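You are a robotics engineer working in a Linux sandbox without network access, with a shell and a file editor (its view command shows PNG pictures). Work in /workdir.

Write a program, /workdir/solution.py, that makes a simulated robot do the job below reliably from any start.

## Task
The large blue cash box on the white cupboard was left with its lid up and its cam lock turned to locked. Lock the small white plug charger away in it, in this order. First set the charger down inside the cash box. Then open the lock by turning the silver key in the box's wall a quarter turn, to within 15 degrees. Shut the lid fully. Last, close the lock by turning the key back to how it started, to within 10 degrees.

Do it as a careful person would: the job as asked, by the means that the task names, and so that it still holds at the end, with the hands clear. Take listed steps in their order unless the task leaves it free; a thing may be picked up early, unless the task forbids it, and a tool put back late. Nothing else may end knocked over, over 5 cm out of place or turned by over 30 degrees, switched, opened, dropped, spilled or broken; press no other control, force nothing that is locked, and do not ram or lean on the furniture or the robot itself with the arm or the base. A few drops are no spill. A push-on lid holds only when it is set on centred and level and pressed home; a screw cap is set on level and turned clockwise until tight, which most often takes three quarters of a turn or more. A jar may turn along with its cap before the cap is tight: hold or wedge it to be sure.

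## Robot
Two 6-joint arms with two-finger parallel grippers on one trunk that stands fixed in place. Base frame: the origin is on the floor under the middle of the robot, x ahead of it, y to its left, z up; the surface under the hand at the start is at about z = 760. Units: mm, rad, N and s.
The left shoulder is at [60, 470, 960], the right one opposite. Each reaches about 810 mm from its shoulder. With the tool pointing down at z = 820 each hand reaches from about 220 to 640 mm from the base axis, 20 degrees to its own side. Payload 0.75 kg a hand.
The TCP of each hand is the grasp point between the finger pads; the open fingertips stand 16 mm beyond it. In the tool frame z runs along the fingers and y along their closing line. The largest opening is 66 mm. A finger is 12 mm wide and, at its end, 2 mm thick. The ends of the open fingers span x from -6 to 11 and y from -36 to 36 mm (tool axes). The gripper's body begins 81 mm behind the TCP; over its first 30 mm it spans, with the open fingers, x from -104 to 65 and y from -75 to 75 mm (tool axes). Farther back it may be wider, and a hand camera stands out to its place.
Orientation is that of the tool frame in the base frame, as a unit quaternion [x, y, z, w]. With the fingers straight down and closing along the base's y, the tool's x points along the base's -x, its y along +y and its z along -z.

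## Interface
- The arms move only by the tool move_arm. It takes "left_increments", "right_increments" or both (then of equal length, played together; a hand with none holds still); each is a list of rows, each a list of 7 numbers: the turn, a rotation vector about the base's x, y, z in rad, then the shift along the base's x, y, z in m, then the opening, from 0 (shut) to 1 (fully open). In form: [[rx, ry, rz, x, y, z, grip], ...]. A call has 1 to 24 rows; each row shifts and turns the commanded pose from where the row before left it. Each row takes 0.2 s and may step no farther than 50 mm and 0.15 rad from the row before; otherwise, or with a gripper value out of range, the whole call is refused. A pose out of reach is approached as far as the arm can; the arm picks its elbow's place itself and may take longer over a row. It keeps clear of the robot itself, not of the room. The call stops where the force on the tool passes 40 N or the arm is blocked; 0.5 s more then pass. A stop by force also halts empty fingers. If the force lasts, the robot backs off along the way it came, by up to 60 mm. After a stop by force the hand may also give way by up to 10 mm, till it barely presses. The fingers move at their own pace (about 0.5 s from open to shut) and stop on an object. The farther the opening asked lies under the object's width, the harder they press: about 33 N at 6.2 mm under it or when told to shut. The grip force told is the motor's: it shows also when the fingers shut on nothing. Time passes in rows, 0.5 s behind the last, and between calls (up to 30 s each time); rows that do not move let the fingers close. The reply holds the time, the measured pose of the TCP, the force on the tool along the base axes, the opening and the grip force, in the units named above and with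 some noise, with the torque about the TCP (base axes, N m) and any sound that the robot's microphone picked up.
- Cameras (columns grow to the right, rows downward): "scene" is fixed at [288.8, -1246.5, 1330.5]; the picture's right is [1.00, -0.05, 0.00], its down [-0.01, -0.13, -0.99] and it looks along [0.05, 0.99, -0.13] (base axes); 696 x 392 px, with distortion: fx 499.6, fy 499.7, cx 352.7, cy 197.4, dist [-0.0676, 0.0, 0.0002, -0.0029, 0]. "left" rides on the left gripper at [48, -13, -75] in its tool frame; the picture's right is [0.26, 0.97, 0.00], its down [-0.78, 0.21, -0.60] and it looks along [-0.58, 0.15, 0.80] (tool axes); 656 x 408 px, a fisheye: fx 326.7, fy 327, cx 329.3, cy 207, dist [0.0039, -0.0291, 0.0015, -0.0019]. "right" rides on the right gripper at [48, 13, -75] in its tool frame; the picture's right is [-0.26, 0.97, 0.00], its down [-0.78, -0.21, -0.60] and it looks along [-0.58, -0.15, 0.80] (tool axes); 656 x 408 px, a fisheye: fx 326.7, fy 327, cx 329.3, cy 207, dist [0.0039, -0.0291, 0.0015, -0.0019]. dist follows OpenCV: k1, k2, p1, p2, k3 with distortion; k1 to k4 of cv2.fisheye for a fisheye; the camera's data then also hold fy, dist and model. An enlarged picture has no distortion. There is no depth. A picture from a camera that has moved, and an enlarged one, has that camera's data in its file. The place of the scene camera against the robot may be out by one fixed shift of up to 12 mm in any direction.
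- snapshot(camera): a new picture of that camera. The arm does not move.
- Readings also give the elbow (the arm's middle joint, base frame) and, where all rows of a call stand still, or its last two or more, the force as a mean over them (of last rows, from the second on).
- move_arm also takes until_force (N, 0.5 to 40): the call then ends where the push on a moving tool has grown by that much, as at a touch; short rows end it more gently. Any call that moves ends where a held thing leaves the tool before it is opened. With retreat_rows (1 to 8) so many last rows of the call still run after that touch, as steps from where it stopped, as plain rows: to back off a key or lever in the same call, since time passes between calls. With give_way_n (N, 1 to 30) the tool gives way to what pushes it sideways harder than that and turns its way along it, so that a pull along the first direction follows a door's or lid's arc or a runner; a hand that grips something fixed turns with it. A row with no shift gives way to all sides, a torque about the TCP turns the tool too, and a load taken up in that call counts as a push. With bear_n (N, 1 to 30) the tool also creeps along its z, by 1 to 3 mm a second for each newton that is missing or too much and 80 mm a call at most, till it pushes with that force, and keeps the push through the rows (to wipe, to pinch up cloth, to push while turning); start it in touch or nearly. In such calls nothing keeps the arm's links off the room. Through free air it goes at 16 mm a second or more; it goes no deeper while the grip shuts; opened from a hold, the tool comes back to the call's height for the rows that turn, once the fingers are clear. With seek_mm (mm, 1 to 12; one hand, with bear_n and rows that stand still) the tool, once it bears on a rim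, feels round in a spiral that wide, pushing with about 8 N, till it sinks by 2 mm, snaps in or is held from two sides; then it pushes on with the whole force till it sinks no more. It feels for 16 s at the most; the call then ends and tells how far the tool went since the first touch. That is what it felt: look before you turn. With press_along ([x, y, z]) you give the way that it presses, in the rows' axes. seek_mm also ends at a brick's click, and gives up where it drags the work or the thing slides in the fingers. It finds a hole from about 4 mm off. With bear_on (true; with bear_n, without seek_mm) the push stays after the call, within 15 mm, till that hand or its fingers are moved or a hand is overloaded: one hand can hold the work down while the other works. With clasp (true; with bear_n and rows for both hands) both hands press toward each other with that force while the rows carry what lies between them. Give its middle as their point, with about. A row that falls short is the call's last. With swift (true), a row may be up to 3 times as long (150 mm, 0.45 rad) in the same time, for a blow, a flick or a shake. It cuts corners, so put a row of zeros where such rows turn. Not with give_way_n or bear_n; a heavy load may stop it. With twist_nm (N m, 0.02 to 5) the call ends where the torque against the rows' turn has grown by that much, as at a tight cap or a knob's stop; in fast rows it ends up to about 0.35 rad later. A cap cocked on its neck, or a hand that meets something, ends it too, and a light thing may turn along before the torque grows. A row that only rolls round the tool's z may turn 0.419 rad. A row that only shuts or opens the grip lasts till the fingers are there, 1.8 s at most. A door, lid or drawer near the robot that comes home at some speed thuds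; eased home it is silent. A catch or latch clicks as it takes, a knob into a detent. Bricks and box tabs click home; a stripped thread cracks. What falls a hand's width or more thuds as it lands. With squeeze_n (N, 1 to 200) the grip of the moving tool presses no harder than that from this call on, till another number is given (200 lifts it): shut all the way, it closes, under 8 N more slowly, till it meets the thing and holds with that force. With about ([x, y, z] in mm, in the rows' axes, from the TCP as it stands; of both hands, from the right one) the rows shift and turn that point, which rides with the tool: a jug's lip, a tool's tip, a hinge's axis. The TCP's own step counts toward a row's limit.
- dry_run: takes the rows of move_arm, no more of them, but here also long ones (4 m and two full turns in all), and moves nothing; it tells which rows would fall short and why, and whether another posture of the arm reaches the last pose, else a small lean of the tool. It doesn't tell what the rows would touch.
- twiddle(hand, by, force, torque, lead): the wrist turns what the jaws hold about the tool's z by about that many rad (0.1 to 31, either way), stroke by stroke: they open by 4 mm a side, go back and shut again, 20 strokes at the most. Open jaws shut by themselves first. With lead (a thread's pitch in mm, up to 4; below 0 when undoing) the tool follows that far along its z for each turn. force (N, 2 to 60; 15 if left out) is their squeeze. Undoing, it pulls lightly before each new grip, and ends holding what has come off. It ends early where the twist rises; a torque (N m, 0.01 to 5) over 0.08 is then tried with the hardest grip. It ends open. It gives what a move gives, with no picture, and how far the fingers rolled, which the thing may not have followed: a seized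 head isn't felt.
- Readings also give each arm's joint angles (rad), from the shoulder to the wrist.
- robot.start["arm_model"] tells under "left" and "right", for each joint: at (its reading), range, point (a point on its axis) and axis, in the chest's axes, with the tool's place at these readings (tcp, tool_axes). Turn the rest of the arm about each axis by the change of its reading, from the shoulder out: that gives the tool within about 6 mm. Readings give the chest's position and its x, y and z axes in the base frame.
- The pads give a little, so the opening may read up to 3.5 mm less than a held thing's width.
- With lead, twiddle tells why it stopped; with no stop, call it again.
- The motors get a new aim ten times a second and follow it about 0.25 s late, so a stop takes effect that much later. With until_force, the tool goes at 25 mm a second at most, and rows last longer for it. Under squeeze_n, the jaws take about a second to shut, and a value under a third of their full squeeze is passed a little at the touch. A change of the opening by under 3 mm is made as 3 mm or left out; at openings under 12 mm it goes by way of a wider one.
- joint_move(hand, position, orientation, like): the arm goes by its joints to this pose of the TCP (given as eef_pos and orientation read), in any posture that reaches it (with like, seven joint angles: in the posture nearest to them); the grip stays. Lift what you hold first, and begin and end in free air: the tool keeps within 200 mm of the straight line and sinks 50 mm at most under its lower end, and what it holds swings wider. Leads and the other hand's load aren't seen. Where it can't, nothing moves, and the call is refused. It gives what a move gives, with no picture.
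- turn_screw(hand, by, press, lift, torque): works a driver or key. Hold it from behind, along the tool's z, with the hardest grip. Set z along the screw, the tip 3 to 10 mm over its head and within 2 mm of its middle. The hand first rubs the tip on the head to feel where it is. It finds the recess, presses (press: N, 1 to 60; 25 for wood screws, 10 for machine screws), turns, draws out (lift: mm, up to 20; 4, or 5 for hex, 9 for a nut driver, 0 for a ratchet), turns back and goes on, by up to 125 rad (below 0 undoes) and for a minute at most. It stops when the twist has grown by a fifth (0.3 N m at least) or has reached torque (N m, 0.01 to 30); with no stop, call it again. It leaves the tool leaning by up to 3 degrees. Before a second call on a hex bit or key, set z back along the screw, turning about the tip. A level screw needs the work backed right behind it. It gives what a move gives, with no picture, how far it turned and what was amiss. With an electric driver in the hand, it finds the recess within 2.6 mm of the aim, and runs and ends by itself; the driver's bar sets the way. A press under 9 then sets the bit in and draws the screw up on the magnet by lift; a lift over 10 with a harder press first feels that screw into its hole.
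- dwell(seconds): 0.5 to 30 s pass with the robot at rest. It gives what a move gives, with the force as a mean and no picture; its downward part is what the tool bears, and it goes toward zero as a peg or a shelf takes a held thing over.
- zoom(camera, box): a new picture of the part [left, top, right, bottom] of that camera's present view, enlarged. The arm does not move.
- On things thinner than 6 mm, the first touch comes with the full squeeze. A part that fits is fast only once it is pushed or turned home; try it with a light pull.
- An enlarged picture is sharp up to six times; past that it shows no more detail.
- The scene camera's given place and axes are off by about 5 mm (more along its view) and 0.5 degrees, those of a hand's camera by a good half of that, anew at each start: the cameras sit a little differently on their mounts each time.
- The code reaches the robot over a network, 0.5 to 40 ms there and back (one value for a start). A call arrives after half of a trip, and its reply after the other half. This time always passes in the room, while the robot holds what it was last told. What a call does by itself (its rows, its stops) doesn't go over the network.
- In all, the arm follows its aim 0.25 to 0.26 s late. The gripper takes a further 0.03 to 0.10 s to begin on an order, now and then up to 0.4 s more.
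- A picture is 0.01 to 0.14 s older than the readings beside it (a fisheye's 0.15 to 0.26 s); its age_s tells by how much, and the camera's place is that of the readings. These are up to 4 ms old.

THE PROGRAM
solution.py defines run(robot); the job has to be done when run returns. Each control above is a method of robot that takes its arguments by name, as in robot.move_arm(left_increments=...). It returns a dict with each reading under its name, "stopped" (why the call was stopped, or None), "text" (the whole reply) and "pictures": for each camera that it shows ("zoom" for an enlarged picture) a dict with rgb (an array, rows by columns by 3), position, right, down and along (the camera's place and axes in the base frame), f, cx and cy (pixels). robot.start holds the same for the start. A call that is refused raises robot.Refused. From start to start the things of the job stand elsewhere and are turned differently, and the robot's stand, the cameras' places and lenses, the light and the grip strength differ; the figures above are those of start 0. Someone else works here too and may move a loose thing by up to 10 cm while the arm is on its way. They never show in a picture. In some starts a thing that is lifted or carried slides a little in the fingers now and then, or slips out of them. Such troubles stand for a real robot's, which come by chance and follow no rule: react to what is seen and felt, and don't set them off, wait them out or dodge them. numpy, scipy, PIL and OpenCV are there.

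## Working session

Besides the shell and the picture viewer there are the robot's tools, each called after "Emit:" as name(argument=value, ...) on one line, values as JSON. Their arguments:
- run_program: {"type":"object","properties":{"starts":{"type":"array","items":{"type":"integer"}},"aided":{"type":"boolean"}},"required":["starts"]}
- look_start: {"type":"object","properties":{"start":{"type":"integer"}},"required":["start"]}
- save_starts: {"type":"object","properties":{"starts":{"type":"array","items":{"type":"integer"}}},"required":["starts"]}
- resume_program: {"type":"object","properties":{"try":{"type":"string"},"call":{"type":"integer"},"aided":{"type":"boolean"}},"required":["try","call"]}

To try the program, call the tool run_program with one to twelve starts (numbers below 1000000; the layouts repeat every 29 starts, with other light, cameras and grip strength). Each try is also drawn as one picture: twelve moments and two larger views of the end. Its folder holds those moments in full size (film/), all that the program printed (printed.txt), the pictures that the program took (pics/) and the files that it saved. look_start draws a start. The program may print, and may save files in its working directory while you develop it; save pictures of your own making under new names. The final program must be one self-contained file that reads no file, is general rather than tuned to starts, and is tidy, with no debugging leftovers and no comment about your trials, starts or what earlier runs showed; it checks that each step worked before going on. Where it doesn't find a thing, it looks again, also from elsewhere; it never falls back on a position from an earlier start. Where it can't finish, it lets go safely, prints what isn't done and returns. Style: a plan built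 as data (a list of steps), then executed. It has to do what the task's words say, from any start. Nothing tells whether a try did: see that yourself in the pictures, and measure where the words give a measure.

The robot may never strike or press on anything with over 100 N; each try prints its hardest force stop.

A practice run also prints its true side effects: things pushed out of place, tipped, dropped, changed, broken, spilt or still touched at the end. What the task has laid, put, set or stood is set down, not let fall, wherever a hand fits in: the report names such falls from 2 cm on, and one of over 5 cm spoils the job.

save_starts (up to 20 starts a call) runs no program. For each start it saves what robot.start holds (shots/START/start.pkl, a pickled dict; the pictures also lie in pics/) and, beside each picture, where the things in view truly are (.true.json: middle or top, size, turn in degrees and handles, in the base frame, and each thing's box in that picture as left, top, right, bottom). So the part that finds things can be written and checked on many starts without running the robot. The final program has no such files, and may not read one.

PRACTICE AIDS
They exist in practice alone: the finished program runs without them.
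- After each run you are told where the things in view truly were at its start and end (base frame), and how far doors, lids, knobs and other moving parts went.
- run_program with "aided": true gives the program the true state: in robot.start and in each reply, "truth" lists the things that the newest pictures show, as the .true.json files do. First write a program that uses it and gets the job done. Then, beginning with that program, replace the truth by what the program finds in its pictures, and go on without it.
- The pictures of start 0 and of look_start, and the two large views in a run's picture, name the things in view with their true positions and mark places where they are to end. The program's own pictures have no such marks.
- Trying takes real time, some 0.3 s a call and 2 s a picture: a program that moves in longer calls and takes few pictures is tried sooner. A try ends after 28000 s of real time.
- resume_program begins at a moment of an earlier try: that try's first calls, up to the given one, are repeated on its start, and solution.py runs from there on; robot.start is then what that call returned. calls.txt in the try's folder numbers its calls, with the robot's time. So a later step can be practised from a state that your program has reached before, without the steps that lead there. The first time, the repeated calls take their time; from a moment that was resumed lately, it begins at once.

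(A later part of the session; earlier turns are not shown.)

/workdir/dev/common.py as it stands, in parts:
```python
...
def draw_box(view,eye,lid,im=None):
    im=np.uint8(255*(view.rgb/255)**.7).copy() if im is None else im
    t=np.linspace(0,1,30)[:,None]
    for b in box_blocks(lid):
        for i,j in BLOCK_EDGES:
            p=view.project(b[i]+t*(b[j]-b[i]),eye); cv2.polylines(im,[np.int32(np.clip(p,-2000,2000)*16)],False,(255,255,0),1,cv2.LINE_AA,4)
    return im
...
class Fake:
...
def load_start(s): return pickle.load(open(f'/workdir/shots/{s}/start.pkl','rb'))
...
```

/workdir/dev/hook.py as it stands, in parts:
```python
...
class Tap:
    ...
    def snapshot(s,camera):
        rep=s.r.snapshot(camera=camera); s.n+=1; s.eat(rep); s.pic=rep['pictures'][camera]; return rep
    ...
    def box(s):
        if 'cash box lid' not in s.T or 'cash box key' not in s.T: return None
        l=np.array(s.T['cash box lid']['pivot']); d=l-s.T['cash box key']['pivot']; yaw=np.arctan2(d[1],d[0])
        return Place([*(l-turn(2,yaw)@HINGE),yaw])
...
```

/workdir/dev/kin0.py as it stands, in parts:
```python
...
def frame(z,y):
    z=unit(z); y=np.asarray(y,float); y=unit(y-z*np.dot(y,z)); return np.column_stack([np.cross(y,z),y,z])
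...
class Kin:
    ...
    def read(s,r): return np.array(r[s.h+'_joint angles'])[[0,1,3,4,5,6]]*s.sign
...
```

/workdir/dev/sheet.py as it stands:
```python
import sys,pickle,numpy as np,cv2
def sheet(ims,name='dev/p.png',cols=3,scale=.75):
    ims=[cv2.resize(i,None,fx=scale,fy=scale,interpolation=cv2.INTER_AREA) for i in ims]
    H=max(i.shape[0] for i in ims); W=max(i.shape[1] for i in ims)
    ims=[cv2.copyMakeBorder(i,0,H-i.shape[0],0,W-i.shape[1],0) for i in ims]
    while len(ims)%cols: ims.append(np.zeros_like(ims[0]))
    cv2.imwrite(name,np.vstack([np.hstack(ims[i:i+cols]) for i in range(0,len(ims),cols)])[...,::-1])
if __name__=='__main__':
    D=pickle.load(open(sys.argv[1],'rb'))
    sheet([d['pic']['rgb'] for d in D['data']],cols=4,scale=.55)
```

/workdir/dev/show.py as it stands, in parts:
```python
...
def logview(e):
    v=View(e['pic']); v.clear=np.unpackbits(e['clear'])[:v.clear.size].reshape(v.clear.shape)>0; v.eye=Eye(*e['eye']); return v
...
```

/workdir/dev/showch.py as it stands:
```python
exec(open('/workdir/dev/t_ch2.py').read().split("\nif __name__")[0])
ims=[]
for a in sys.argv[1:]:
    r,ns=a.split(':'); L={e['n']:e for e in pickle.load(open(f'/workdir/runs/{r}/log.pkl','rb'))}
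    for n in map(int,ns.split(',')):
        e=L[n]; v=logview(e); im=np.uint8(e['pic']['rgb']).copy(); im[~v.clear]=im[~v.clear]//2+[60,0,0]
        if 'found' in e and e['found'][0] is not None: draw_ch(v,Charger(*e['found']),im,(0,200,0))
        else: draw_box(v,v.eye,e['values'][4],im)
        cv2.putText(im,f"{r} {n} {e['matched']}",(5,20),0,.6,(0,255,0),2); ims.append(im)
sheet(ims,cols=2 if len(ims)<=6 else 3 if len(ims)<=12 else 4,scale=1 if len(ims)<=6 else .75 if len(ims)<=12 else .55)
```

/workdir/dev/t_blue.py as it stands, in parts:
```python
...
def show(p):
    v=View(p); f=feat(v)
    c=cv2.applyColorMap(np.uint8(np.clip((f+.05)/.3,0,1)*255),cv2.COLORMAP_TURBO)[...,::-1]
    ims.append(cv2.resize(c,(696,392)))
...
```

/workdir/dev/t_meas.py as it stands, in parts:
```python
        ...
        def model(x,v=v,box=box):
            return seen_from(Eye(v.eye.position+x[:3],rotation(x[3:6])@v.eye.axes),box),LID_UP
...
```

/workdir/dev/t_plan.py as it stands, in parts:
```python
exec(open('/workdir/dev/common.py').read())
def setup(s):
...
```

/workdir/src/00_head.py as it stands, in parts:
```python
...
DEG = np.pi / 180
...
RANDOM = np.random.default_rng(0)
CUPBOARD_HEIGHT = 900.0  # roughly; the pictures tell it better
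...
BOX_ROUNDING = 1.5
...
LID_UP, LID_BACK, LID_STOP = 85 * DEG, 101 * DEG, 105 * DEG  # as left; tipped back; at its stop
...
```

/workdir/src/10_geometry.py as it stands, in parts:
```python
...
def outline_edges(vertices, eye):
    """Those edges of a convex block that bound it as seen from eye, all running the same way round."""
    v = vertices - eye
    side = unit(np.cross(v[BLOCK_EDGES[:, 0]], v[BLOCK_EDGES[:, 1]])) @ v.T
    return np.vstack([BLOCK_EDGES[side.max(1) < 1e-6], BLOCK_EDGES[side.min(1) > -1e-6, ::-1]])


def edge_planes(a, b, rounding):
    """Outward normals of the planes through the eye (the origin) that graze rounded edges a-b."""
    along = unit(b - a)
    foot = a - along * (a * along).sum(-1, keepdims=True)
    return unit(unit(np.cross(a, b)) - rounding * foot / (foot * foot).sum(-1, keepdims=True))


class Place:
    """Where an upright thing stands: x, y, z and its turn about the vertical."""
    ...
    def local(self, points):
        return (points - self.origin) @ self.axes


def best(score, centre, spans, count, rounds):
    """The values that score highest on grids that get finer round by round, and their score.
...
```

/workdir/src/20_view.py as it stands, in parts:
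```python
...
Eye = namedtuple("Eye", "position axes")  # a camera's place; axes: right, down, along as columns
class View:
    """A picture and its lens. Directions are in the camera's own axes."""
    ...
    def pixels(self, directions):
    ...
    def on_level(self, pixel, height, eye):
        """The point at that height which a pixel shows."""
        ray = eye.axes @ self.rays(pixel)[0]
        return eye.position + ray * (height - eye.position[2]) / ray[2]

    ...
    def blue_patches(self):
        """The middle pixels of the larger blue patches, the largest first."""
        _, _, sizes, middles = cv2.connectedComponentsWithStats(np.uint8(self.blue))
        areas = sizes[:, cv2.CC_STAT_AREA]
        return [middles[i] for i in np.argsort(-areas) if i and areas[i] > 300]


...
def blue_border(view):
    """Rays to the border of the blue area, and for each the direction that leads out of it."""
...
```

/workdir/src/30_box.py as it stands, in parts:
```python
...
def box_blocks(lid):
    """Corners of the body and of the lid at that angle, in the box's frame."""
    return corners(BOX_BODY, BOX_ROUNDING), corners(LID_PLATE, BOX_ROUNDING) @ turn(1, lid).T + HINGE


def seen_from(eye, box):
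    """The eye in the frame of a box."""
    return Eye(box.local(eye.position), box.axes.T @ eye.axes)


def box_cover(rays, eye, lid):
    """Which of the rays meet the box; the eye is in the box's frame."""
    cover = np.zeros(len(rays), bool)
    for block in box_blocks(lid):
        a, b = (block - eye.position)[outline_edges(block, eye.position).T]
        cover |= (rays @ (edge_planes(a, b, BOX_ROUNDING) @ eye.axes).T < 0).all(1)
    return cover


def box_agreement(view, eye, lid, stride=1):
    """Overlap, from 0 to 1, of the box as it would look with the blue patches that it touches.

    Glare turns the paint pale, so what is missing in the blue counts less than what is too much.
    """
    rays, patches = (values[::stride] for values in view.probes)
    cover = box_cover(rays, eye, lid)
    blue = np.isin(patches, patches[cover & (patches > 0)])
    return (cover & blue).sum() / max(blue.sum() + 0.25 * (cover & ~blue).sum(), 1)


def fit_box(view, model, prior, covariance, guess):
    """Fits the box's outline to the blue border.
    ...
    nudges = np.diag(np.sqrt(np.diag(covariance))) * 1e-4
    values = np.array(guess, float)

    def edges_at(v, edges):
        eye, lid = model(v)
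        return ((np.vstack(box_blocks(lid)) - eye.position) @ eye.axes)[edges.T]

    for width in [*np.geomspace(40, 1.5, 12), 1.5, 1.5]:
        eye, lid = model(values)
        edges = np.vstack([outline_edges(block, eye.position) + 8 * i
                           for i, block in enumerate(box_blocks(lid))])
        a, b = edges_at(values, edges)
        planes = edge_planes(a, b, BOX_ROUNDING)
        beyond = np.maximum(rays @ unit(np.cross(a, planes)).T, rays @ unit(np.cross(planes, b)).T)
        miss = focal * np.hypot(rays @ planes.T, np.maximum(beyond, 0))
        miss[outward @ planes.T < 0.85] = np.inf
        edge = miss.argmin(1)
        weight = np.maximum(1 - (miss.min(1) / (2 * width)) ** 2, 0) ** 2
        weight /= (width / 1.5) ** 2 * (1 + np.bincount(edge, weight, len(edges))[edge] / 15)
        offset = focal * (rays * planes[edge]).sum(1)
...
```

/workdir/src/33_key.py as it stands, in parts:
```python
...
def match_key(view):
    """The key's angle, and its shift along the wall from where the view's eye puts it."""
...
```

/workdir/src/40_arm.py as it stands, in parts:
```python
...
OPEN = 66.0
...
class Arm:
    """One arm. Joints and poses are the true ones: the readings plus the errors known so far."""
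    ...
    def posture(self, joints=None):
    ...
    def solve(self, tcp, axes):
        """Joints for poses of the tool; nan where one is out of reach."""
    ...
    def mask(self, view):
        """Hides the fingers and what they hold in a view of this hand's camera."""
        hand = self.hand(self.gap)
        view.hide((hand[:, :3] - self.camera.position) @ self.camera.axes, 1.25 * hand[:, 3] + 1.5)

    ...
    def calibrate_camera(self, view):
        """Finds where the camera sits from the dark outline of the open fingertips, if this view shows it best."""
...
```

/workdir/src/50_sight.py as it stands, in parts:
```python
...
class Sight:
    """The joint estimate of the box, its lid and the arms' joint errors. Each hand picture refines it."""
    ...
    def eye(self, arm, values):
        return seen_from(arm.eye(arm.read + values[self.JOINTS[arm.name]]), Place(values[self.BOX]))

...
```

View /workdir/dev/p.png

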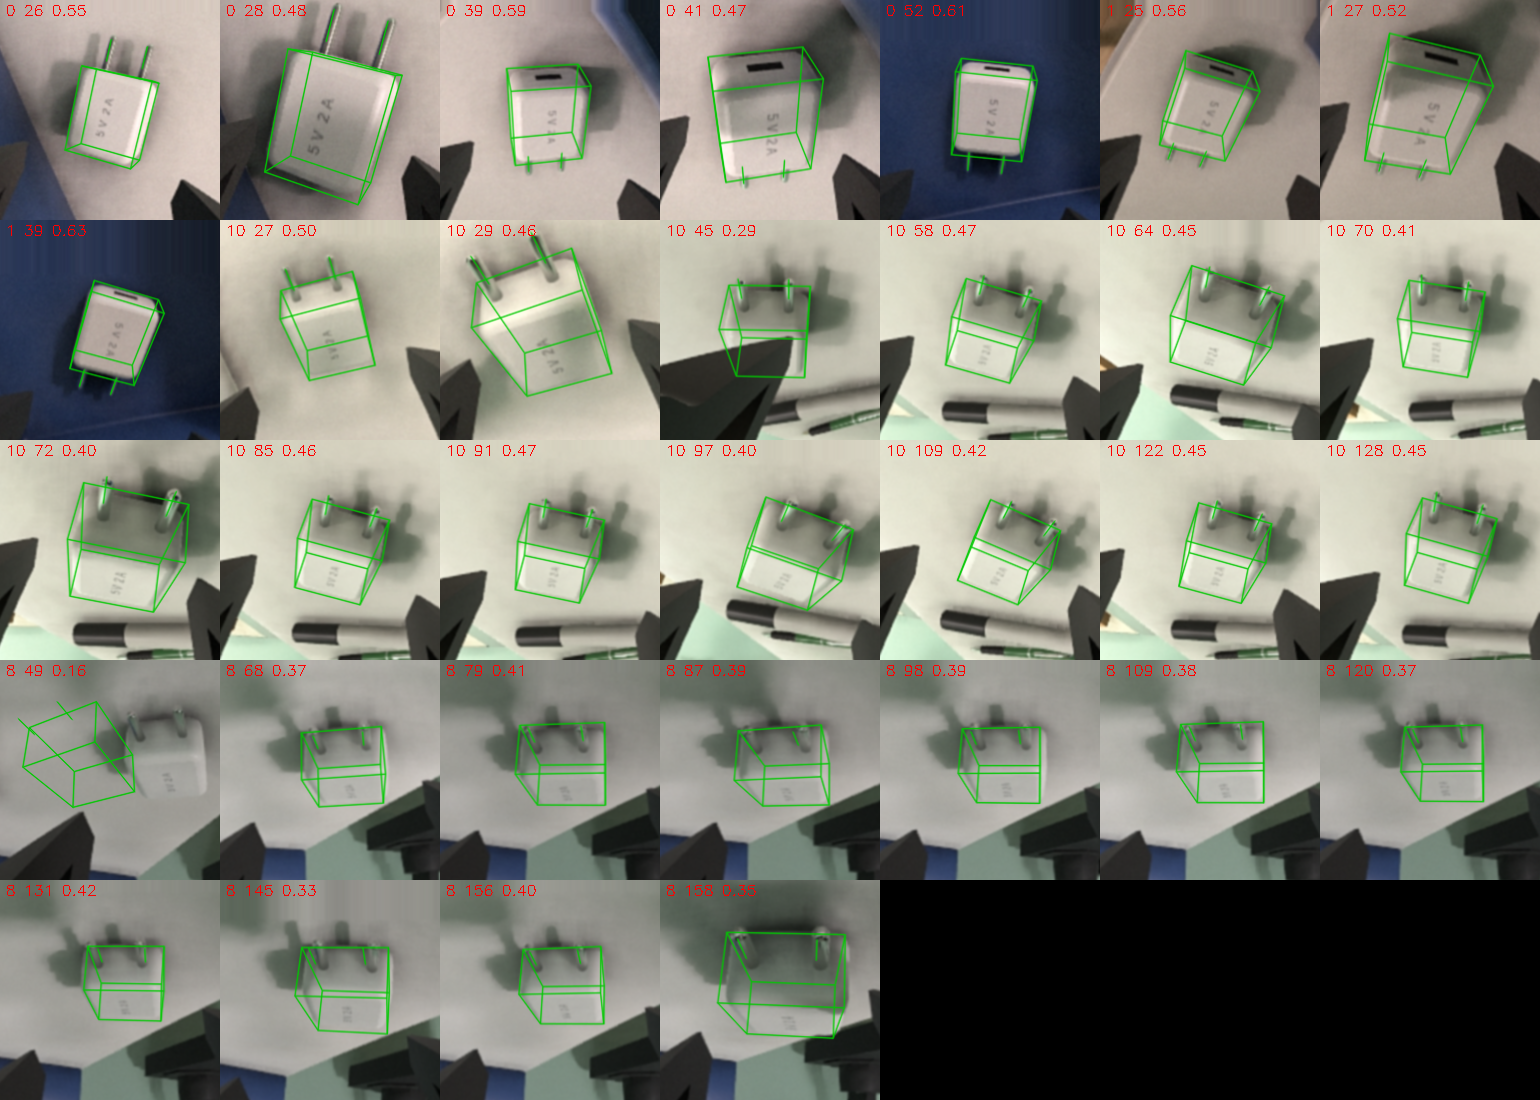

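```bash
cd /workdir && sed -i 's/e=L\[n\];/n=min(L,key=lambda m:abs(m-n)); e=L[n];/' dev/showch.py && python3 dev/showch.py 017_start8:5,10,14,16,29 017_start1:61,69,71,87,101,106,110; head -c 1500 runs/017_start8/printed.txt
```

```text
tip the lid back to its stop: the left hand could not be lined up with the box
  ch 41l r200 s0.24 [-10.   2.  -0.] 5;  ch 45r? r200 s0.45 [-31.  20.  -0.] 1;  ch 47r? r100 s0.53 [-21.  19.  -0.] -1;
 move r 1.8+7.9 lean 36 tilt -5 skew 0;  ch 49r? r100 s0.28 [-19.  24.  -0.] 176;set the charger down in the box: the charger is not where it was seen
  ch 56r? r200 s0.26 [-37.  24.  -0.] -3;  ch 60l r200 s0.17 [-8. -3. -0.] 84;  ch 64r r200 s0.58 [ 1. -1. -0.] 3;  ch 66r r100 s0.54 [ 1. -0. -0.] 1;
 move r 3.4+7.5 lean 48 tilt -10 skew 0;  ch 68r r100 s0.24 [23. 35. -0.] 164;set the charger down in the box: the charger is not where it was seen
  ch 75r r200 s0.65 [-1.  3. -0.] 1;  ch 77r r100 s0.55 [-1.  3. -0.] 1;
 move r 3.3+7.5 lean 48 tilt -15 skew 0;  ch 79r r100 s0.33 [-6.  6. -0.] -177;set the charger down in the box: the charger does not lie as it was seen

 move r 3.5+7.9 lean 48 tilt -15 skew 0;  ch 87r r100 s0.29 [-6.  8. -0.] 177;set the charger down in the box: the charger is not where it was seen
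  ch 94r r200 s0.59 [ 0.  3. -0.] 1;  ch 96r r100 s0.52 [-1.  2. -0.] 3;
 move r 3.4+7.6 lean 48 tilt -15 skew 0;  ch 98r r100 s0.26 [-10.   4.  -0.] -177;set the charger down in the box: the charger is not where it was seen
  ch 105r r200 s0.59 [-3.  3. -0.] 1;  ch 107r r100 s0.60 [-2.  3. -0.] 1;
 move r 3.3+7.5 lean 48 tilt -15 skew 0;  ch 109r r100 s0.29 [-8.  4. -0.] -179;set the charger down in the box: the charger is not where it was seen
  ch 116r r200 s0.57 [-2. 
```

View /workdir/dev/p.png

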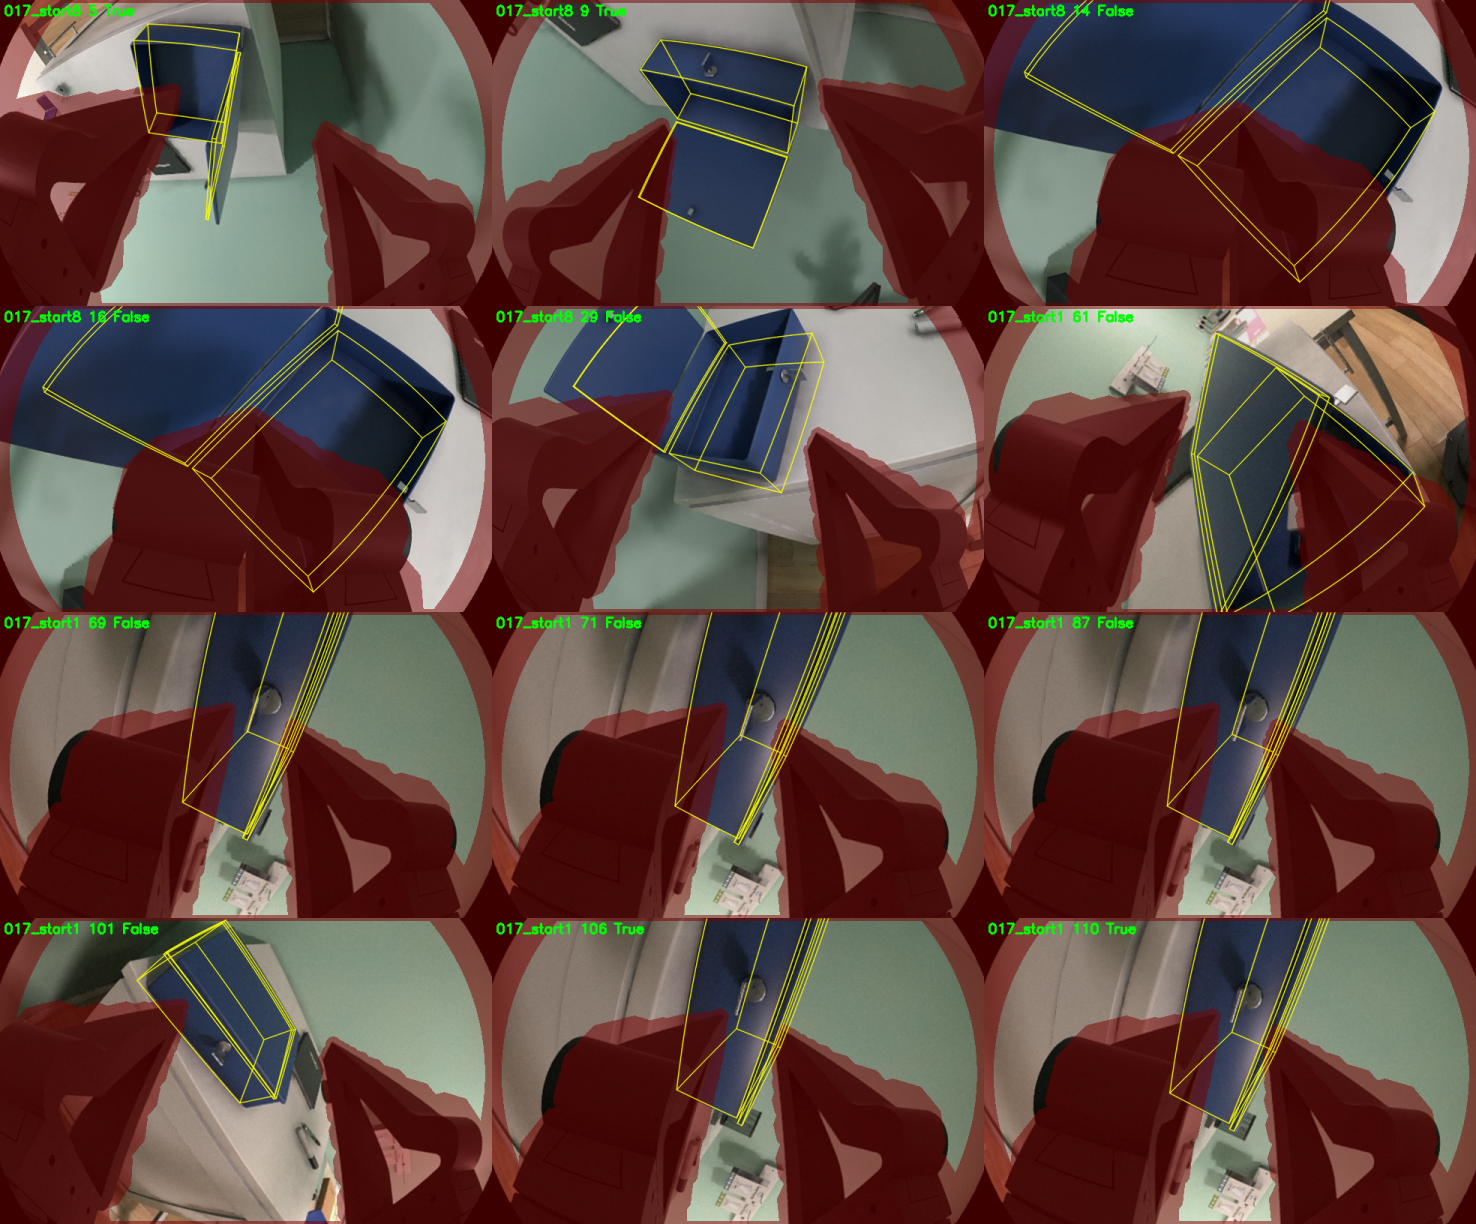

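```bash
cd /workdir && cat > dev/t_fit.py <<'E'
exec(open('/workdir/dev/show.py').read().split("\nif __name__")[0])
def refit(e,inflate=0):
    v=logview(e); a=ARMS[e['hand']]; a.read=e['read']; a.camera=Eye(*e['camera']); S=Sight(None,[]); S.values,S.covariance=e['prior'][0].copy(),e['prior'][1].copy()
    f=fit_box(v,lambda x:(S.eye(a,x),x[4]),S.values,S.covariance,e['values']); ch=f.values-S.values
    return v,f,ch@np.linalg.solve(S.covariance,ch)
r=Fake(load_start(0)); ARMS={n:Arm(r,n) for n in('left','right')}
if __name__=='__main__':
  for run in sys.argv[1:]:
    out=[]
    for e in pickle.load(open(f'/workdir/runs/{run}/log.pkl','rb'))[:45]:
        v,f,m=refit(e); out.append(f"{e['n']}{'' if e['matched'] else '?'}:{f.support}/{len(blue_border(v)[0])},{f.agreement:.2f},{m:.0f}")
    print(run,*out)
E
python3 dev/t_fit.py 017_start8 017_start1 017_start0
```

```text
017_start8 5:116/313,0.92,10 9:321/336,0.99,17 14?:131/226,0.92,251 16?:181/229,0.98,255 18?:207/232,0.99,237 20?:215/231,0.99,214 22?:224/229,0.99,188 24?:225/230,0.99,170 27?:309/326,0.99,98 29?:309/326,1.00,87 30:309/326,0.99,20 32:246/281,0.99,17 34:251/276,0.99,1 38:230/258,0.99,5 41:169/194,0.99,32 45?:247/253,0.98,61 47?:212/215,0.98,56 49?:81/83,0.98,37 53:325/333,0.99,32 56?:255/262,0.99,40 60:211/223,0.98,16 64:270/274,0.98,40 66:197/201,0.98,2 68:101/101,0.99,12 72:315/320,0.99,30 75:200/201,0.99,7 77:246/250,0.98,2 79:121/123,0.99,7 83:319/325,0.99,6 87:111/113,0.99,3 91:320/326,0.99,4 94:263/268,0.97,7 96:225/227,0.99,2 98:117/121,0.98,12 102:314/319,0.99,13 105:224/225,0.99,11 107:243/246,0.99,3 109:121/122,0.99,13 113:321/329,0.99,21 116:259/267,0.98,4 118:241/242,0.99,2 120:119/121,0.99,8 124:299/309,0.99,4 127:200/201,0.99,4 129:213/214,0.99,1
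017_start1 5:263/290,0.99,1 8:297/317,0.99,5 12:264/266,1.00,18 14:248/252,0.99,2 18:220/225,1.00,7 20:235/238,0.99,8 22:218/255,0.99,2 25:119/179,1.00,10 27:108/152,0.99,4 33:106/163,0.98,2 35:116/167,1.00,1 39:187/344,0.97,3 40:186/345,0.97,1 42:312/419,0.98,3 44:324/441,0.98,1 46:337/445,0.98,21 53:203/310,0.98,5 57:212/366,0.93,12 61?:123/372,0.91,66 64:292/316,0.99,3 67:183/269,0.96,6 69?:210/322,0.97,94 71?:202/310,0.98,88 73?:212/316,0.98,68 75?:211/321,0.97,61 77?:209/322,0.98,50 79?:217/328,0.97,52 83:239/321,0.99,9 85:178/283,0.97,22 87?:197/310,0.97,102 89?:209/326,0.97,79 91?:199/331,0.97,57 93?:210/316,0.97,49 95?:206/319,0.98,45 97:206/319,0.98,38 101?:225/301,0.99,107 103?:236/320,0.98,87 104:257/321,0.99,0 106:169/247,0.97,16 108?:204/287,0.98,61 110:181/269,0.97,10 112:188/319,0.98,6 119:278/406,0.98,5
017_start0 5:340/403,0.99,1 8:300/317,0.99,20 12:325/341,0.99,13 14:310/332,0.99,1 18:278/304,0.99,2 20:229/268,0.99,2 22:216/240,0.99,5 26:188/199,0.98,16 28:186/202,1.00,4 31:262/267,0.99,4 34:312/417,0.99,5 36:243/273,0.99,1 39?:81/126,0.99,13 41?:51/178,0.97,11 46:124/169,0.99,2 48:134/179,1.00,1 52:212/380,0.98,1 53:213/380,0.98,1 56:326/439,0.99,18 58:305/468,0.99,2 60:344/513,0.99,0 67:249/303,0.99,1 71:212/359,0.92,21 73:199/348,0.92,1 77:247/499,0.91,8 80:248/391,0.98,7 83:146/251,0.97,20 85:180/245,0.98,7 87:208/265,0.98,4 94:299/392,0.99,5
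```

```bash
cd /workdir && cat > src/50_sight.py <<'E'


# ---------------------------------------------------------------- what the cameras tell

class Sight:
    """The joint estimate of the box, its lid and the arms' joint errors. Each hand picture refines it."""

    BOX, LID = slice(0, 4), slice(4, 5)
    JOINTS = {"left": slice(5, 11), "right": slice(11, 17)}
    SPREAD = np.r_[20, 20, 10, 0.1, 0.04, [0.02, 0.012, 0.012, 0.045, 0.03, 0.04] * 2]  # of a rough estimate

    def __init__(self, robot, arms):
        self.robot, self.arms = robot, arms
        self.values = np.r_[0, 0, CUPBOARD_HEIGHT, 0, LID_UP, np.zeros(12)]
        self.covariance = np.diag(self.SPREAD ** 2)
        self.doubt(self.BOX, [200, 200, 15, 2])
        self.postures = {arm: arm.read for arm in arms}  # at the last pictures

    @property
    def box(self):
        return Place(self.values[self.BOX])

    @property
    def lid(self):
        return self.values[self.LID][0]

    def doubt(self, part, spread):
        """Allows for a change of a part of the values by about that much."""
        index = np.arange(len(self.values))[part]
        self.covariance[index, index] += np.square(spread)

    def blue_places(self):
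        """Rough places of the larger blue patches in the scene camera's picture, the largest first."""
        view = View(self.robot.snapshot(camera="scene")["pictures"]["scene"])
        return [view.on_level(pixel, self.box.origin[2] + 70, view.eye) for pixel in view.blue_patches()]

    def eye(self, arm, values):
        return seen_from(arm.eye(arm.read + values[self.JOINTS[arm.name]]), Place(values[self.BOX]))

    def view(self, arm):
        """A new picture of an arm's camera, with its eye in the box's frame."""
        view = View(self.robot.snapshot(camera=arm.name)["pictures"][arm.name])
        if arm.gap > OPEN - 1:
            arm.calibrate_camera(view)
        arm.mask(view)
        view.eye = self.eye(arm, self.values)
        moved, self.postures[arm] = np.abs(arm.read - self.postures[arm]).max(), arm.read
        self.doubt(self.JOINTS[arm.name], 0.003 + DRIFT * min(moved, 1.5))
        return view

    def match(self, arm, view, covariance, guesses, least):
        """Fits the box in a view from each guess of the values, and adopts the best fit that agrees enough."""
        fits = []
        for guess in guesses:
            fit = fit_box(view, lambda v: (self.eye(arm, v), v[self.LID][0]), self.values, covariance, guess)
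            change = fit.values - self.values
            if fit.support > 70 and fit.agreement > least and change @ np.linalg.solve(covariance, change) < 30:
                fits.append(fit)
                if fit.agreement > 0.97:
                    break
        if fits:
            self.values, self.covariance = max(fits, key=lambda f: f.agreement)[:2]
            for each in self.arms:
                each.errors = self.values[self.JOINTS[each.name]]
            view.eye, view.matched = self.eye(arm, self.values), True

    def look(self, arm):
        """Takes a picture and refines the estimate; the more a fit departs from that, the better it has to be."""
        view = self.view(arm)
        for slack, least in ((0, 0.88), (0.25, 0.95), (0.8, 0.96), (0, 0.8)):
            covariance = self.covariance + np.diag((slack * self.SPREAD) ** 2)
            if not view.matched:
                guesses = [self.values, *RANDOM.multivariate_normal(self.values, covariance, 4)]
                self.match(arm, view, covariance, guesses, least)
        return view

    def search(self, arm, lids, least):
        """Takes a picture and looks for the box about its largest blue patch, turned any way, with any of the lids."""
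        view, guesses, eye, height = self.view(arm), [], arm.eye(arm.joints), self.box.origin[2]
        for pixel, yaw, lid in itertools.product(view.blue_patches()[:1], np.arange(-180, 180, 15) * DEG, lids):
            def overlap(spots, _):
                eyes = (seen_from(eye, Place([*spot, height, yaw])) for spot in spots)
                return np.array([box_agreement(view, each, lid, 6) for each in eyes])

            spot, score = best(overlap, view.on_level(pixel, height + 70, eye)[:2], [100, 100], 5, 3)
            guesses.append((score, *spot, height, yaw, lid))
        guesses = [np.r_[guess[1:], self.values[5:]] for guess in sorted(guesses, reverse=True)[:12]]
        self.match(arm, view, self.covariance, guesses, least)
        return view

    def search_anew(self, arm):
        """Looks for a box that has been moved, or whose lid has."""
        self.doubt(self.BOX, [60, 60, 0, 0.3])
        self.doubt(self.LID, 1)
        return self.search(arm, [0, LID_STOP / 2, LID_STOP], 0.95)
E
cat > dev/t_replay2.py <<'E'
exec(open('/workdir/dev/show.py').read().split("\nif __name__")[0])
def replay(run,verbose=False):
    L=pickle.load(open(f'/workdir/runs/{run}/log.pkl','rb')); r=Fake(load_start(0)); arms=[Arm(r,'left'),Arm(r,'right')]; S=Sight(r,arms); prev=None; out=[]
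    for e in L:
        a=arms[e['hand']=='right']; a.read=e['read']; a.gap=e['gap']; a.camera=Eye(*e['camera']); a.camera_score=9; r.pics={a.name:e['pic']}
        a.mask=lambda v,e=e: setattr(v,'clear',logview(e).clear)
        pv,pc=e['prior']
        if prev is None or not prev_ok:
            S.values[:2]=pv[:2]; v=S.search(a,[LID_UP],.95); prev_ok=v.matched; j=0
            if not v.matched: print(run,'search failed',e['n'])
        else:
            S.values[:5]+=pv[:5]-prev['values'][:5] if abs(pv[4]-prev['values'][4])<1e-9 else np.r_[0,0,0,0,pv[4]-S.lid]
            S.doubt(slice(0,5),np.sqrt(np.maximum(np.diag(pc-prev['cov'])[:5],0)))
            b=S.box.local(a.posture().tcp); v=S.look(a); j=np.linalg.norm(S.box.local(a.posture().tcp)-b)
        prev=e; out.append((e['n'],v.matched,j,*((S.values[:4]-e['tb'])*[1,1,1,57] if e['tb'] is not None else [0]*4),S.lid/DEG-e['T']['cash box lid']['now']))
    return np.array(out)
if __name__=='__main__':
  for DRIFT in eval(sys.argv[1]):
    A=[]
    for run in sys.argv[2:]:
        o=replay(run); A.append(o[3:]); print(run,'un',o[o[:,1]==0,0].astype(int),'end err',o[-1,3:].round(1))
    A=np.vstack(A); print('DRIFT',DRIFT,'jump',np.percentile(A[:,2],[50,90,99]),'abs err',np.percentile(np.abs(A[:,3:]),90,axis=0))
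E
R="017_start0 017_start1 017_start8 017_start10 016_start6 016_start13 016_start23 016_start28"
(python3 dev/t_replay2.py "[0]" $R > /tmp/a & python3 dev/t_replay2.py "[0.005]" $R > /tmp/b; wait; cat /tmp/a /tmp/b)
```

```text
017_start0 un [41] end err [-0.5 -1.3 -0.1 -0.5 -0. ]
017_start1 un [61] end err [ 0.9  5.7 -0.4 -7.1 -3.4]
017_start8 search failed 5
017_start8 un [5] end err [ 1.   4.6 -6.6  1.   0.5]
017_start10 un [ 35  37  45  58  64  70  72  85  91  97 109 122 128] end err [ 2.  -1.5 -0.8 -0.2 -0.1]
016_start6 un [] end err [ 0.5  3.6 -5.1  0.6 -0.1]
016_start13 un [] end err [ 4.3 -5.  -1.6  0.3 -3.5]
016_start23 un [] end err [-2.3  2.6 -0.7  0.8 -0.1]
016_start28 un [45] end err [ 9.2  7.9 -0.   0.4 -0. ]
DRIFT 0 jump [ 1.78  6.39 20.97] abs err [11.15  6.88  7.7   1.05  1.25]
017_start0 un [41] end err [ 2.7 -0.8  1.6 -0.3 -0.1]
017_start1 un [] end err [ 8.7  8.9 -1.3  3.  -0.2]
017_start8 search failed 5
017_start8 un [5] end err [ 0.7  5.5 -7.5  1.1  0.6]
017_start10 un [ 35  37  45  58  64  70  72  85  91  97 109 122 128] end err [ 3.3 -2.8 -1.1 -0.2 -0.4]
016_start6 un [50] end err [ 4.5 12.8 -1.7 -1.3 -4.8]
016_start13 un [] end err [ 9.2 -6.8 -3.6  0.4 -3.6]
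016_start23 un [] end err [ 1.7  8.9  7.3 -3.8 -5.8]
016_start28 un [45 47] end err [ 4.7  8.5  0.8  0.7 -0.1]
DRIFT 0.005 jump [ 2.2   9.68 23.54] abs err [11.42  7.67  8.26  1.62  1.76]
```

```bash
cd /workdir && cat > dev/t_fit2.py <<'E'
exec(open('/workdir/dev/t_fit.py').read().split("\nif __name__")[0])
DRIFT=0; ims=[]
for a in sys.argv[1:]:
    r,ns=a.split(':'); L={e['n']:e for e in pickle.load(open(f'/workdir/runs/{r}/log.pkl','rb'))}
    for n in map(int,ns.split(',')):
        n=min(L,key=lambda m:abs(m-n)); e=L[n]; v,f,m=refit(e); S=Sight(None,[]); eye=S.eye(ARMS[e['hand']],f.values)
        im=draw_box(v,eye,f.values[4])
        for p in v.pixels(blue_border(v)[0]): cv2.circle(im,tuple(np.int32(p).tolist()),1,(255,0,0),-1)
        print(r,n,round(m),((f.values-e['prior'][0])/np.sqrt(np.diag(e['prior'][1]))).round(1),f.values[4]/DEG,e['T']['cash box lid']['now']); ims.append(im)
sheet(ims,cols=2,scale=1.1)
E
python3 dev/t_fit2.py 017_start1:64,67,69,83,97,101
```

```text
017_start1 64 3 [-0.2 -0.1 -0.1 -0.6 -0.6  0.3  0.7  0.4 -0.9  0.5 -0.4 -0.1  0.   0.   0.   0.  -0. ] -2.096958934617552 -0.0
017_start1 67 6 [-0.6  0.  -0.2 -0.7  0.7  0.2  1.1 -0.3  0.8  0.1  0.9 -0.1  0.   0.   0.1  0.  -0.1] -1.9595536546061016 -0.0
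017_start1 69 94 [-0.6  0.1  1.6 -0.7  2.2  1.2  3.2 -3.1  4.2 -3.4 -0.9  0.3 -0.2 -0.1 -0.3  0.   0.3] -1.7170153270292692 -0.0
017_start1 83 9 [ 0.1  0.   0.2  0.6  2.3 -0.9 -0.8  1.1  0.3 -0.  -1.   0.2 -0.  -0.  -0.1 -0.   0.1] -1.7129700301217043 -0.0
017_start1 97 38 [ 0.1 -0.   0.3  0.2  0.4  1.7  3.  -2.8  1.9 -2.9 -0.7  0.1 -0.  -0.  -0.1 -0.   0.1] -1.740718272594297 -0.0
017_start1 101 107 [ 0.7 -0.1 -0.9  1.1  4.  -0.7 -2.5  1.  -3.2  4.6  4.9 -0.2  0.1  0.1  0.2 -0.  -0.2] -1.479283943499003 -0.0
```

View /workdir/dev/p.png

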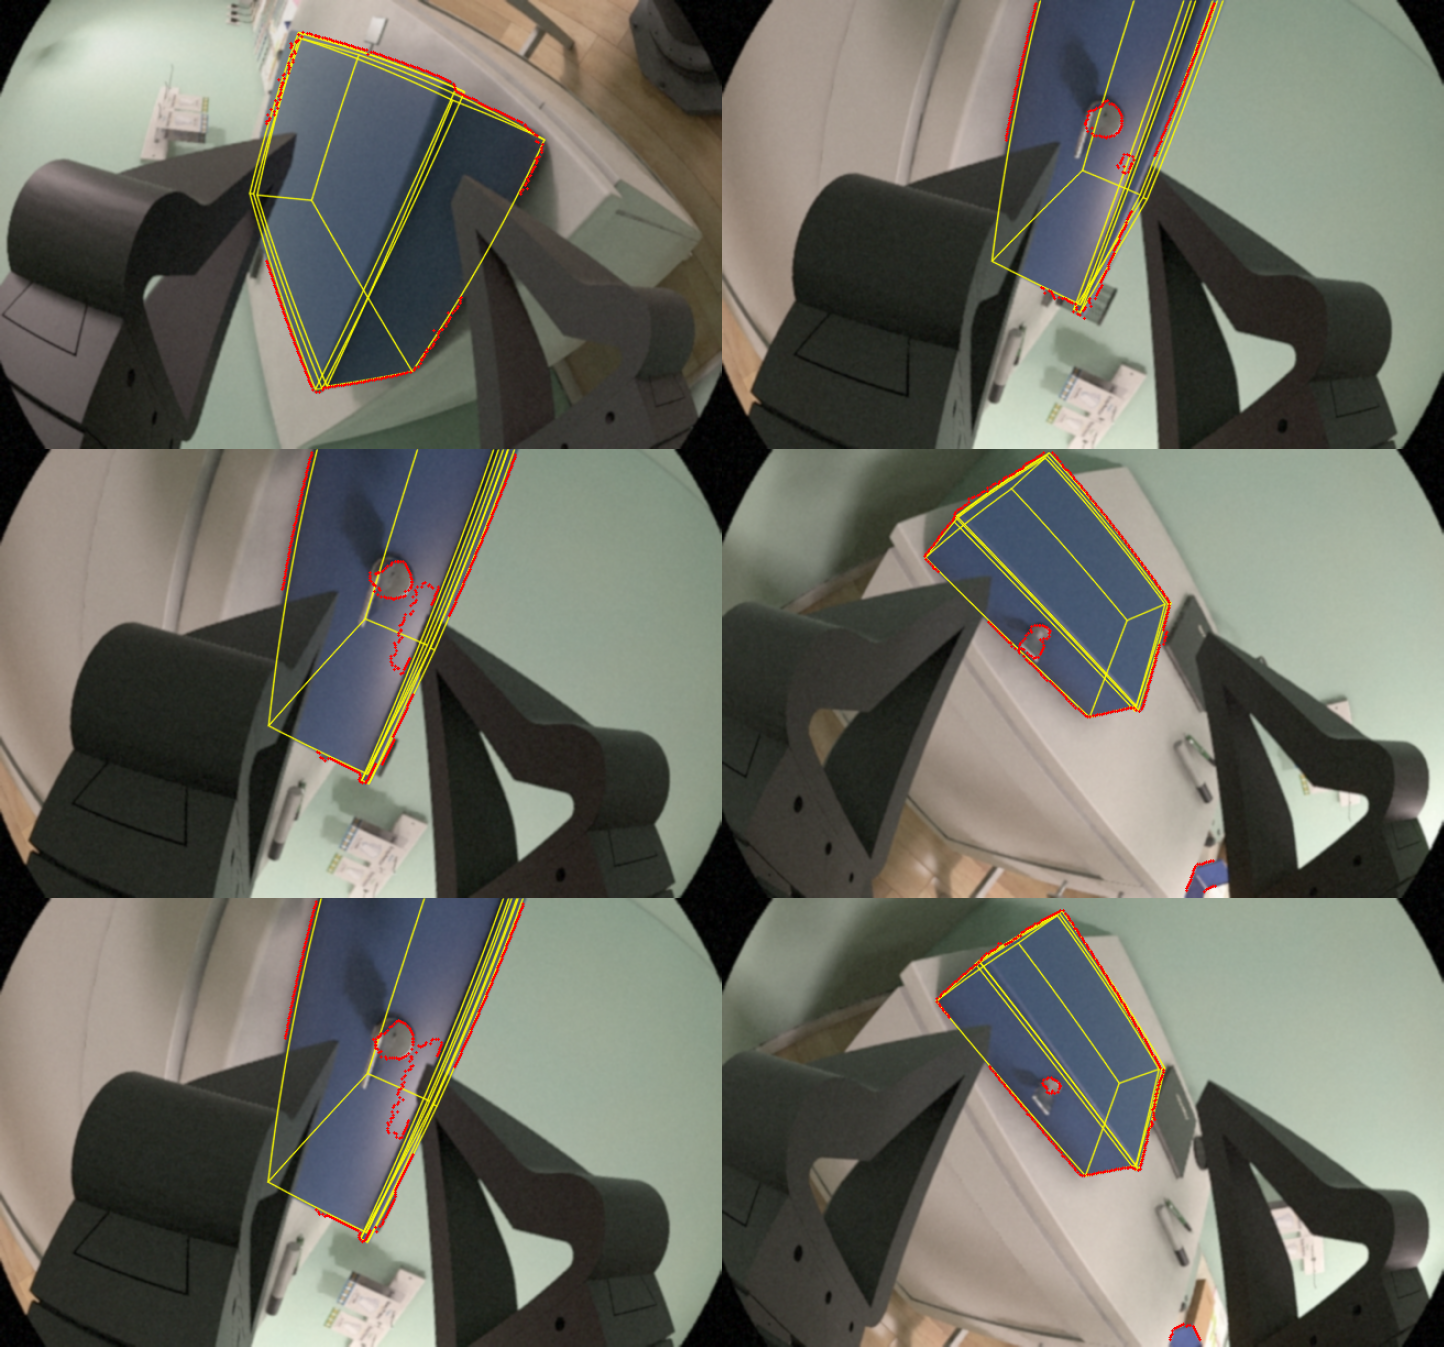

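```bash
cd /workdir && python3 - <<'E'
p='/workdir/src/30_box.py'; s=open(p).read()
a=s.index("def box_cover("); b=s.index("def box_agreement(")
s=s[:a]+'''def block_cover(rays, eye, block):
    """Which of the rays meet a block; it and the eye are in the box's frame."""
    a, b = (block - eye.position)[outline_edges(block, eye.position).T]
    return (rays @ (edge_planes(a, b, BOX_ROUNDING) @ eye.axes).T < 0).all(1)


def box_outline(eye, lid):
    """The edges, by the numbers of their corners, that bound body and lid and do not lie within the other."""
    blocks, outline = box_blocks(lid), []
    for number, block in enumerate(blocks):
        edges = outline_edges(block, eye.position)
        a, b = ((block - eye.position) @ eye.axes)[edges.T]
        beside = [a + share * (b - a) + 5 * edge_planes(a, b, BOX_ROUNDING) for share in (0.2, 0.8)]
        within = np.all([block_cover(points, eye, blocks[1 - number]) for points in beside], 0)
        outline.append(edges[~within] + 8 * number)
    return np.vstack(outline)


'''+s[b:]
s=s.replace("cover = box_cover(rays, eye, lid)","cover = np.any([block_cover(rays, eye, block) for block in box_blocks(lid)], 0)")
s=s.replace('''        eye, lid = model(values)
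        edges = np.vstack([outline_edges(block, eye.position) + 8 * i
                           for i, block in enumerate(box_blocks(lid))])
''','''        edges = box_outline(*model(values))
''')
open(p,'w').write(s)
open('/workdir/dev/common.py','a').write("\ndef box_cover(rays,eye,lid): return np.any([block_cover(rays, eye, block) for block in box_blocks(lid)], 0)\n")
E
R="017_start0 017_start1 017_start8 017_start10 016_start6 016_start13 016_start23 016_start28"
(python3 dev/t_replay2.py "[0]" $R > /tmp/a & python3 dev/t_replay2.py "[0.003]" $R > /tmp/b; wait; cat /tmp/a /tmp/b)
```

```text
017_start0 un [41] end err [-0.1 -1.3 -0.5 -0.3 -0. ]
017_start1 un [61] end err [ 11.8 -11.    4.1  -0.8  -0.2]
017_start8 search failed 5
017_start8 un [5] end err [ 1.   4.6 -6.6  1.   0.5]
017_start10 un [ 35  37  45  58  64  70  72  85  91  97 109 122 128] end err [ 2.  -2.1 -1.1 -0.2 -0.2]
016_start6 un [] end err [-0.3  3.1 -3.6  0.4 -0.1]
016_start13 un [] end err [ 3.3 -5.1 -1.2  0.5 -0.1]
016_start23 un [] end err [-2.7  2.2 -1.3  0.7 -0.1]
016_start28 un [45 51] end err [ 3.8  5.2 -2.7  0.7 -0. ]
DRIFT 0 jump [ 1.78  6.   16.9 ] abs err [11.83  6.8   7.7   1.01  0.9 ]
017_start0 un [41] end err [ 1.1 -0.8 -0.8 -0.1 -0. ]
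017_start1 un [61] end err [ 5.4 24.5 -4.2  4.9 -0.2]
017_start8 search failed 5
017_start8 un [5] end err [ 0.7  5.1 -7.3  1.1  0.6]
017_start10 un [ 35  37  45  58  64  70  72  85  91  97 109 122 128] end err [ 3.1 -3.2 -1.3 -0.2 -0.5]
016_start6 un [50] end err [ 2.8  6.2 -4.9  0.6 -0.1]
016_start13 un [] end err [ 3.6 -5.3 -1.7  0.6 -0.1]
016_start23 un [] end err [-3.8  4.1 -4.4  0.4 -0.1]
016_start28 un [45 47 51] end err [ 4.8  4.5 -1.4  0.4 -0. ]
DRIFT 0.003 jump [ 2.02  8.45 24.44] abs err [9.37 7.3  8.76 1.7  1.1 ]
```

```bash
cd /workdir && python3 - <<'E'
src=open('/workdir/dev/t_replay2.py').read().split("\nif __name__")[0].replace("        prev=e;","        if e['n']>50: k=match_key(v); print(e['n'],v.matched,round(j,1),(S.values[:4]-e['tb'])*[1,1,1,57],round(S.lid/DEG,1),'key',k.shift[1:],round(k.score,2),np.sqrt(np.diag(S.covariance))[:3],a.errors/DEG)\n        prev=e;")
exec(src); DRIFT=0; np.set_printoptions(precision=1); replay('017_start1')
E
```

```text
53 True 2.5 [11.7 -3.  -3.4  0.1] 104.4 key [-0.1  1.4] 0.59 [1.5 2.4 1.3] [-0.9  1.5 -1.3  1.8 -1.5 -2. ]
57 True 4.4 [11.7 -2.9 -2.2 -0.1] 104.3 key [ 2.4 -1.1] 0.03 [1.2 2.2 1.2] [-1.1  0.8 -1.3  2.1 -1.7 -1.6]
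61 False 0.0 [11.7 -2.9 -2.2 -0.1] 28.1 key [9.3 6.6] 0.09 [1.2 2.2 1.2] [-1.1  0.8 -1.3  2.1 -1.7 -1.6]
64 True 1.7 [10.8 -3.1 -2.3 -0.9] -2.1 key [-3.7  8.2] 0.0 [1.9 2.7 1. ] [-1.   1.  -1.2  2.  -1.6 -1.7]
67 True 3.9 [ 9.1 -3.6  1.4 -0.3] -0.4 key [-2.4 -0.5] 0.54 [ 7.7 10.4  6.5] [-0.9  1.1 -1.2  2.4 -1.6 -2.2]
69 True 3.8 [11.9 -4.6  0.1 -0.5] -0.1 key [-0.6  0.1] 0.6 [ 7.  10.3  5.6] [-1.1  1.1 -1.2  2.3 -1.4 -2. ]
71 True 0.4 [11.8 -4.8  0.  -0.4] -0.1 key [0.  0.1] 0.59 [ 6.9 10.2  5.4] [-1.1  1.  -1.2  2.3 -1.5 -2. ]
73 True 0.7 [12.3 -5.  -0.2 -0.4] 0.0 key [0.3 0.3] 0.6 [ 6.7 10.2  5.2] [-1.   1.  -1.2  2.1 -1.6 -2.3]
75 True 1.0 [11.4 -4.3 -0.5 -0.4] -0.1 key [-0.   0.3] 0.6 [ 6.5 10.2  5. ] [-1.1  1.1 -1.2  2.1 -1.5 -2. ]
77 True 1.1 [11.7 -4.4 -0.9 -0.3] -0.0 key [0.2 0.3] 0.6 [ 6.4 10.1  4.9] [-1.   1.  -1.2  2.  -1.5 -1.9]
79 True 1.0 [11.8 -4.4 -0.6 -0.3] -0.0 key [0.4 0.3] 0.59 [ 6.3 10.1  4.8] [-1.   1.1 -1.1  2.  -1.5 -2.1]
83 True 2.4 [12.7 -6.5 -2.8 -0.7] 0.1 key [-0.8  1.8] 0.27 [4.  8.2 3.7] [-1.   1.2 -1.2  2.1 -2.  -2. ]
85 True 9.4 [20.5 -9.4 -1.9 -0.4] 0.9 key [4.6 1.2] 0.59 [4.8 8.9 4.2] [-1.1  1.3 -1.1  2.7 -0.9 -2.3]
87 True 0.7 [20.6 -9.4 -2.  -0.6] 0.9 key [3.5 1.2] 0.59 [4.7 8.9 4.1] [-1.1  1.4 -1.1  2.7 -0.9 -2.3]
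89 True 1.3 [20.5 -9.4 -1.9 -0.6] 0.9 key [3.9 1.2] 0.59 [4.7 8.8 4.1] [-1.   1.5 -1.2  2.8 -1.1 -2.3]
91 True 0.9 [20.4 -9.4 -1.7 -0.5] 0.8 key [3.4 1.4] 0.6 [4.7 8.8 4.1] [-1.   1.4 -1.3  2.7 -1.1 -2.4]
93 True 0.2 [20.4 -9.4 -1.8 -0.5] 0.8 key [3.5 1.4] 0.6 [4.7 8.8 4.1] [-1.   1.4 -1.3  2.7 -1.1 -2.4]
95 True 0.2 [20.4 -9.4 -1.8 -0.5] 0.8 key [4.1 1.4] 0.6 [4.7 8.8 4.1] [-1.   1.4 -1.3  2.7 -1.1 -2.4]
97 True 0.8 [20.3 -9.5 -1.7 -0.5] 0.8 key [4.3 1.4] 0.6 [4.7 8.8 4. ] [-1.   1.4 -1.2  2.7 -1.2 -2.4]
101 True 9.1 [12.8 -3.3  2.3 -0. ] -0.1 key [-0.8  0.9] 0.35 [4.2 8.6 3.1] [-1.1  1.3 -1.5  2.2 -1.2 -2. ]
103 True 1.2 [12.4 -2.8  1.2  0.2] -0.1 key [-0.5  1.4] 0.34 [4.1 8.6 3. ] [-1.1  1.4 -1.6  2.1 -1.  -1.9]
104 True 0.6 [12.  -2.5  0.3  0.2] -0.1 key [-0.5  1.4] 0.34 [4.2 8.9 2.9] [-1.1  1.5 -1.6  2.  -1.  -1.9]
106 True 4.4 [15.6 -3.2 -2.5 -0.9] 0.2 key [-1.6  1.3] 0.61 [10.2 13.7  6.9] [-1.1  1.4 -1.6  1.8 -0.8 -1.4]
108 True 8.8 [20.1 -6.2 -5.6 -0. ] 1.0 key [3.4 3. ] 0.62 [ 7.2 13.3  6.6] [-1.1  1.1 -1.7  1.4 -1.  -1.5]
110 True 6.2 [ 22.3 -16.1  -7.   -1. ] 1.6 key [5.7 3.9] 0.6 [ 7.1 12.9  6.4] [-1.6  1.1 -1.4  1.5 -1.3 -1.5]
112 True 4.1 [ 19.5 -14.4  -3.4  -0.3] 1.3 key [5.3 2.5] 0.58 [ 6.9 12.6  5.8] [-1.7  1.3 -1.6  1.9 -0.8 -2. ]
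119 True 14.4 [ 11.8 -11.    4.1  -0.8] -0.2 key [-0.4 -0.1] 0.57 [ 6.5 12.7  4.7] [-1.6  1.4 -1.6  3.  -0.9 -2.2]
```

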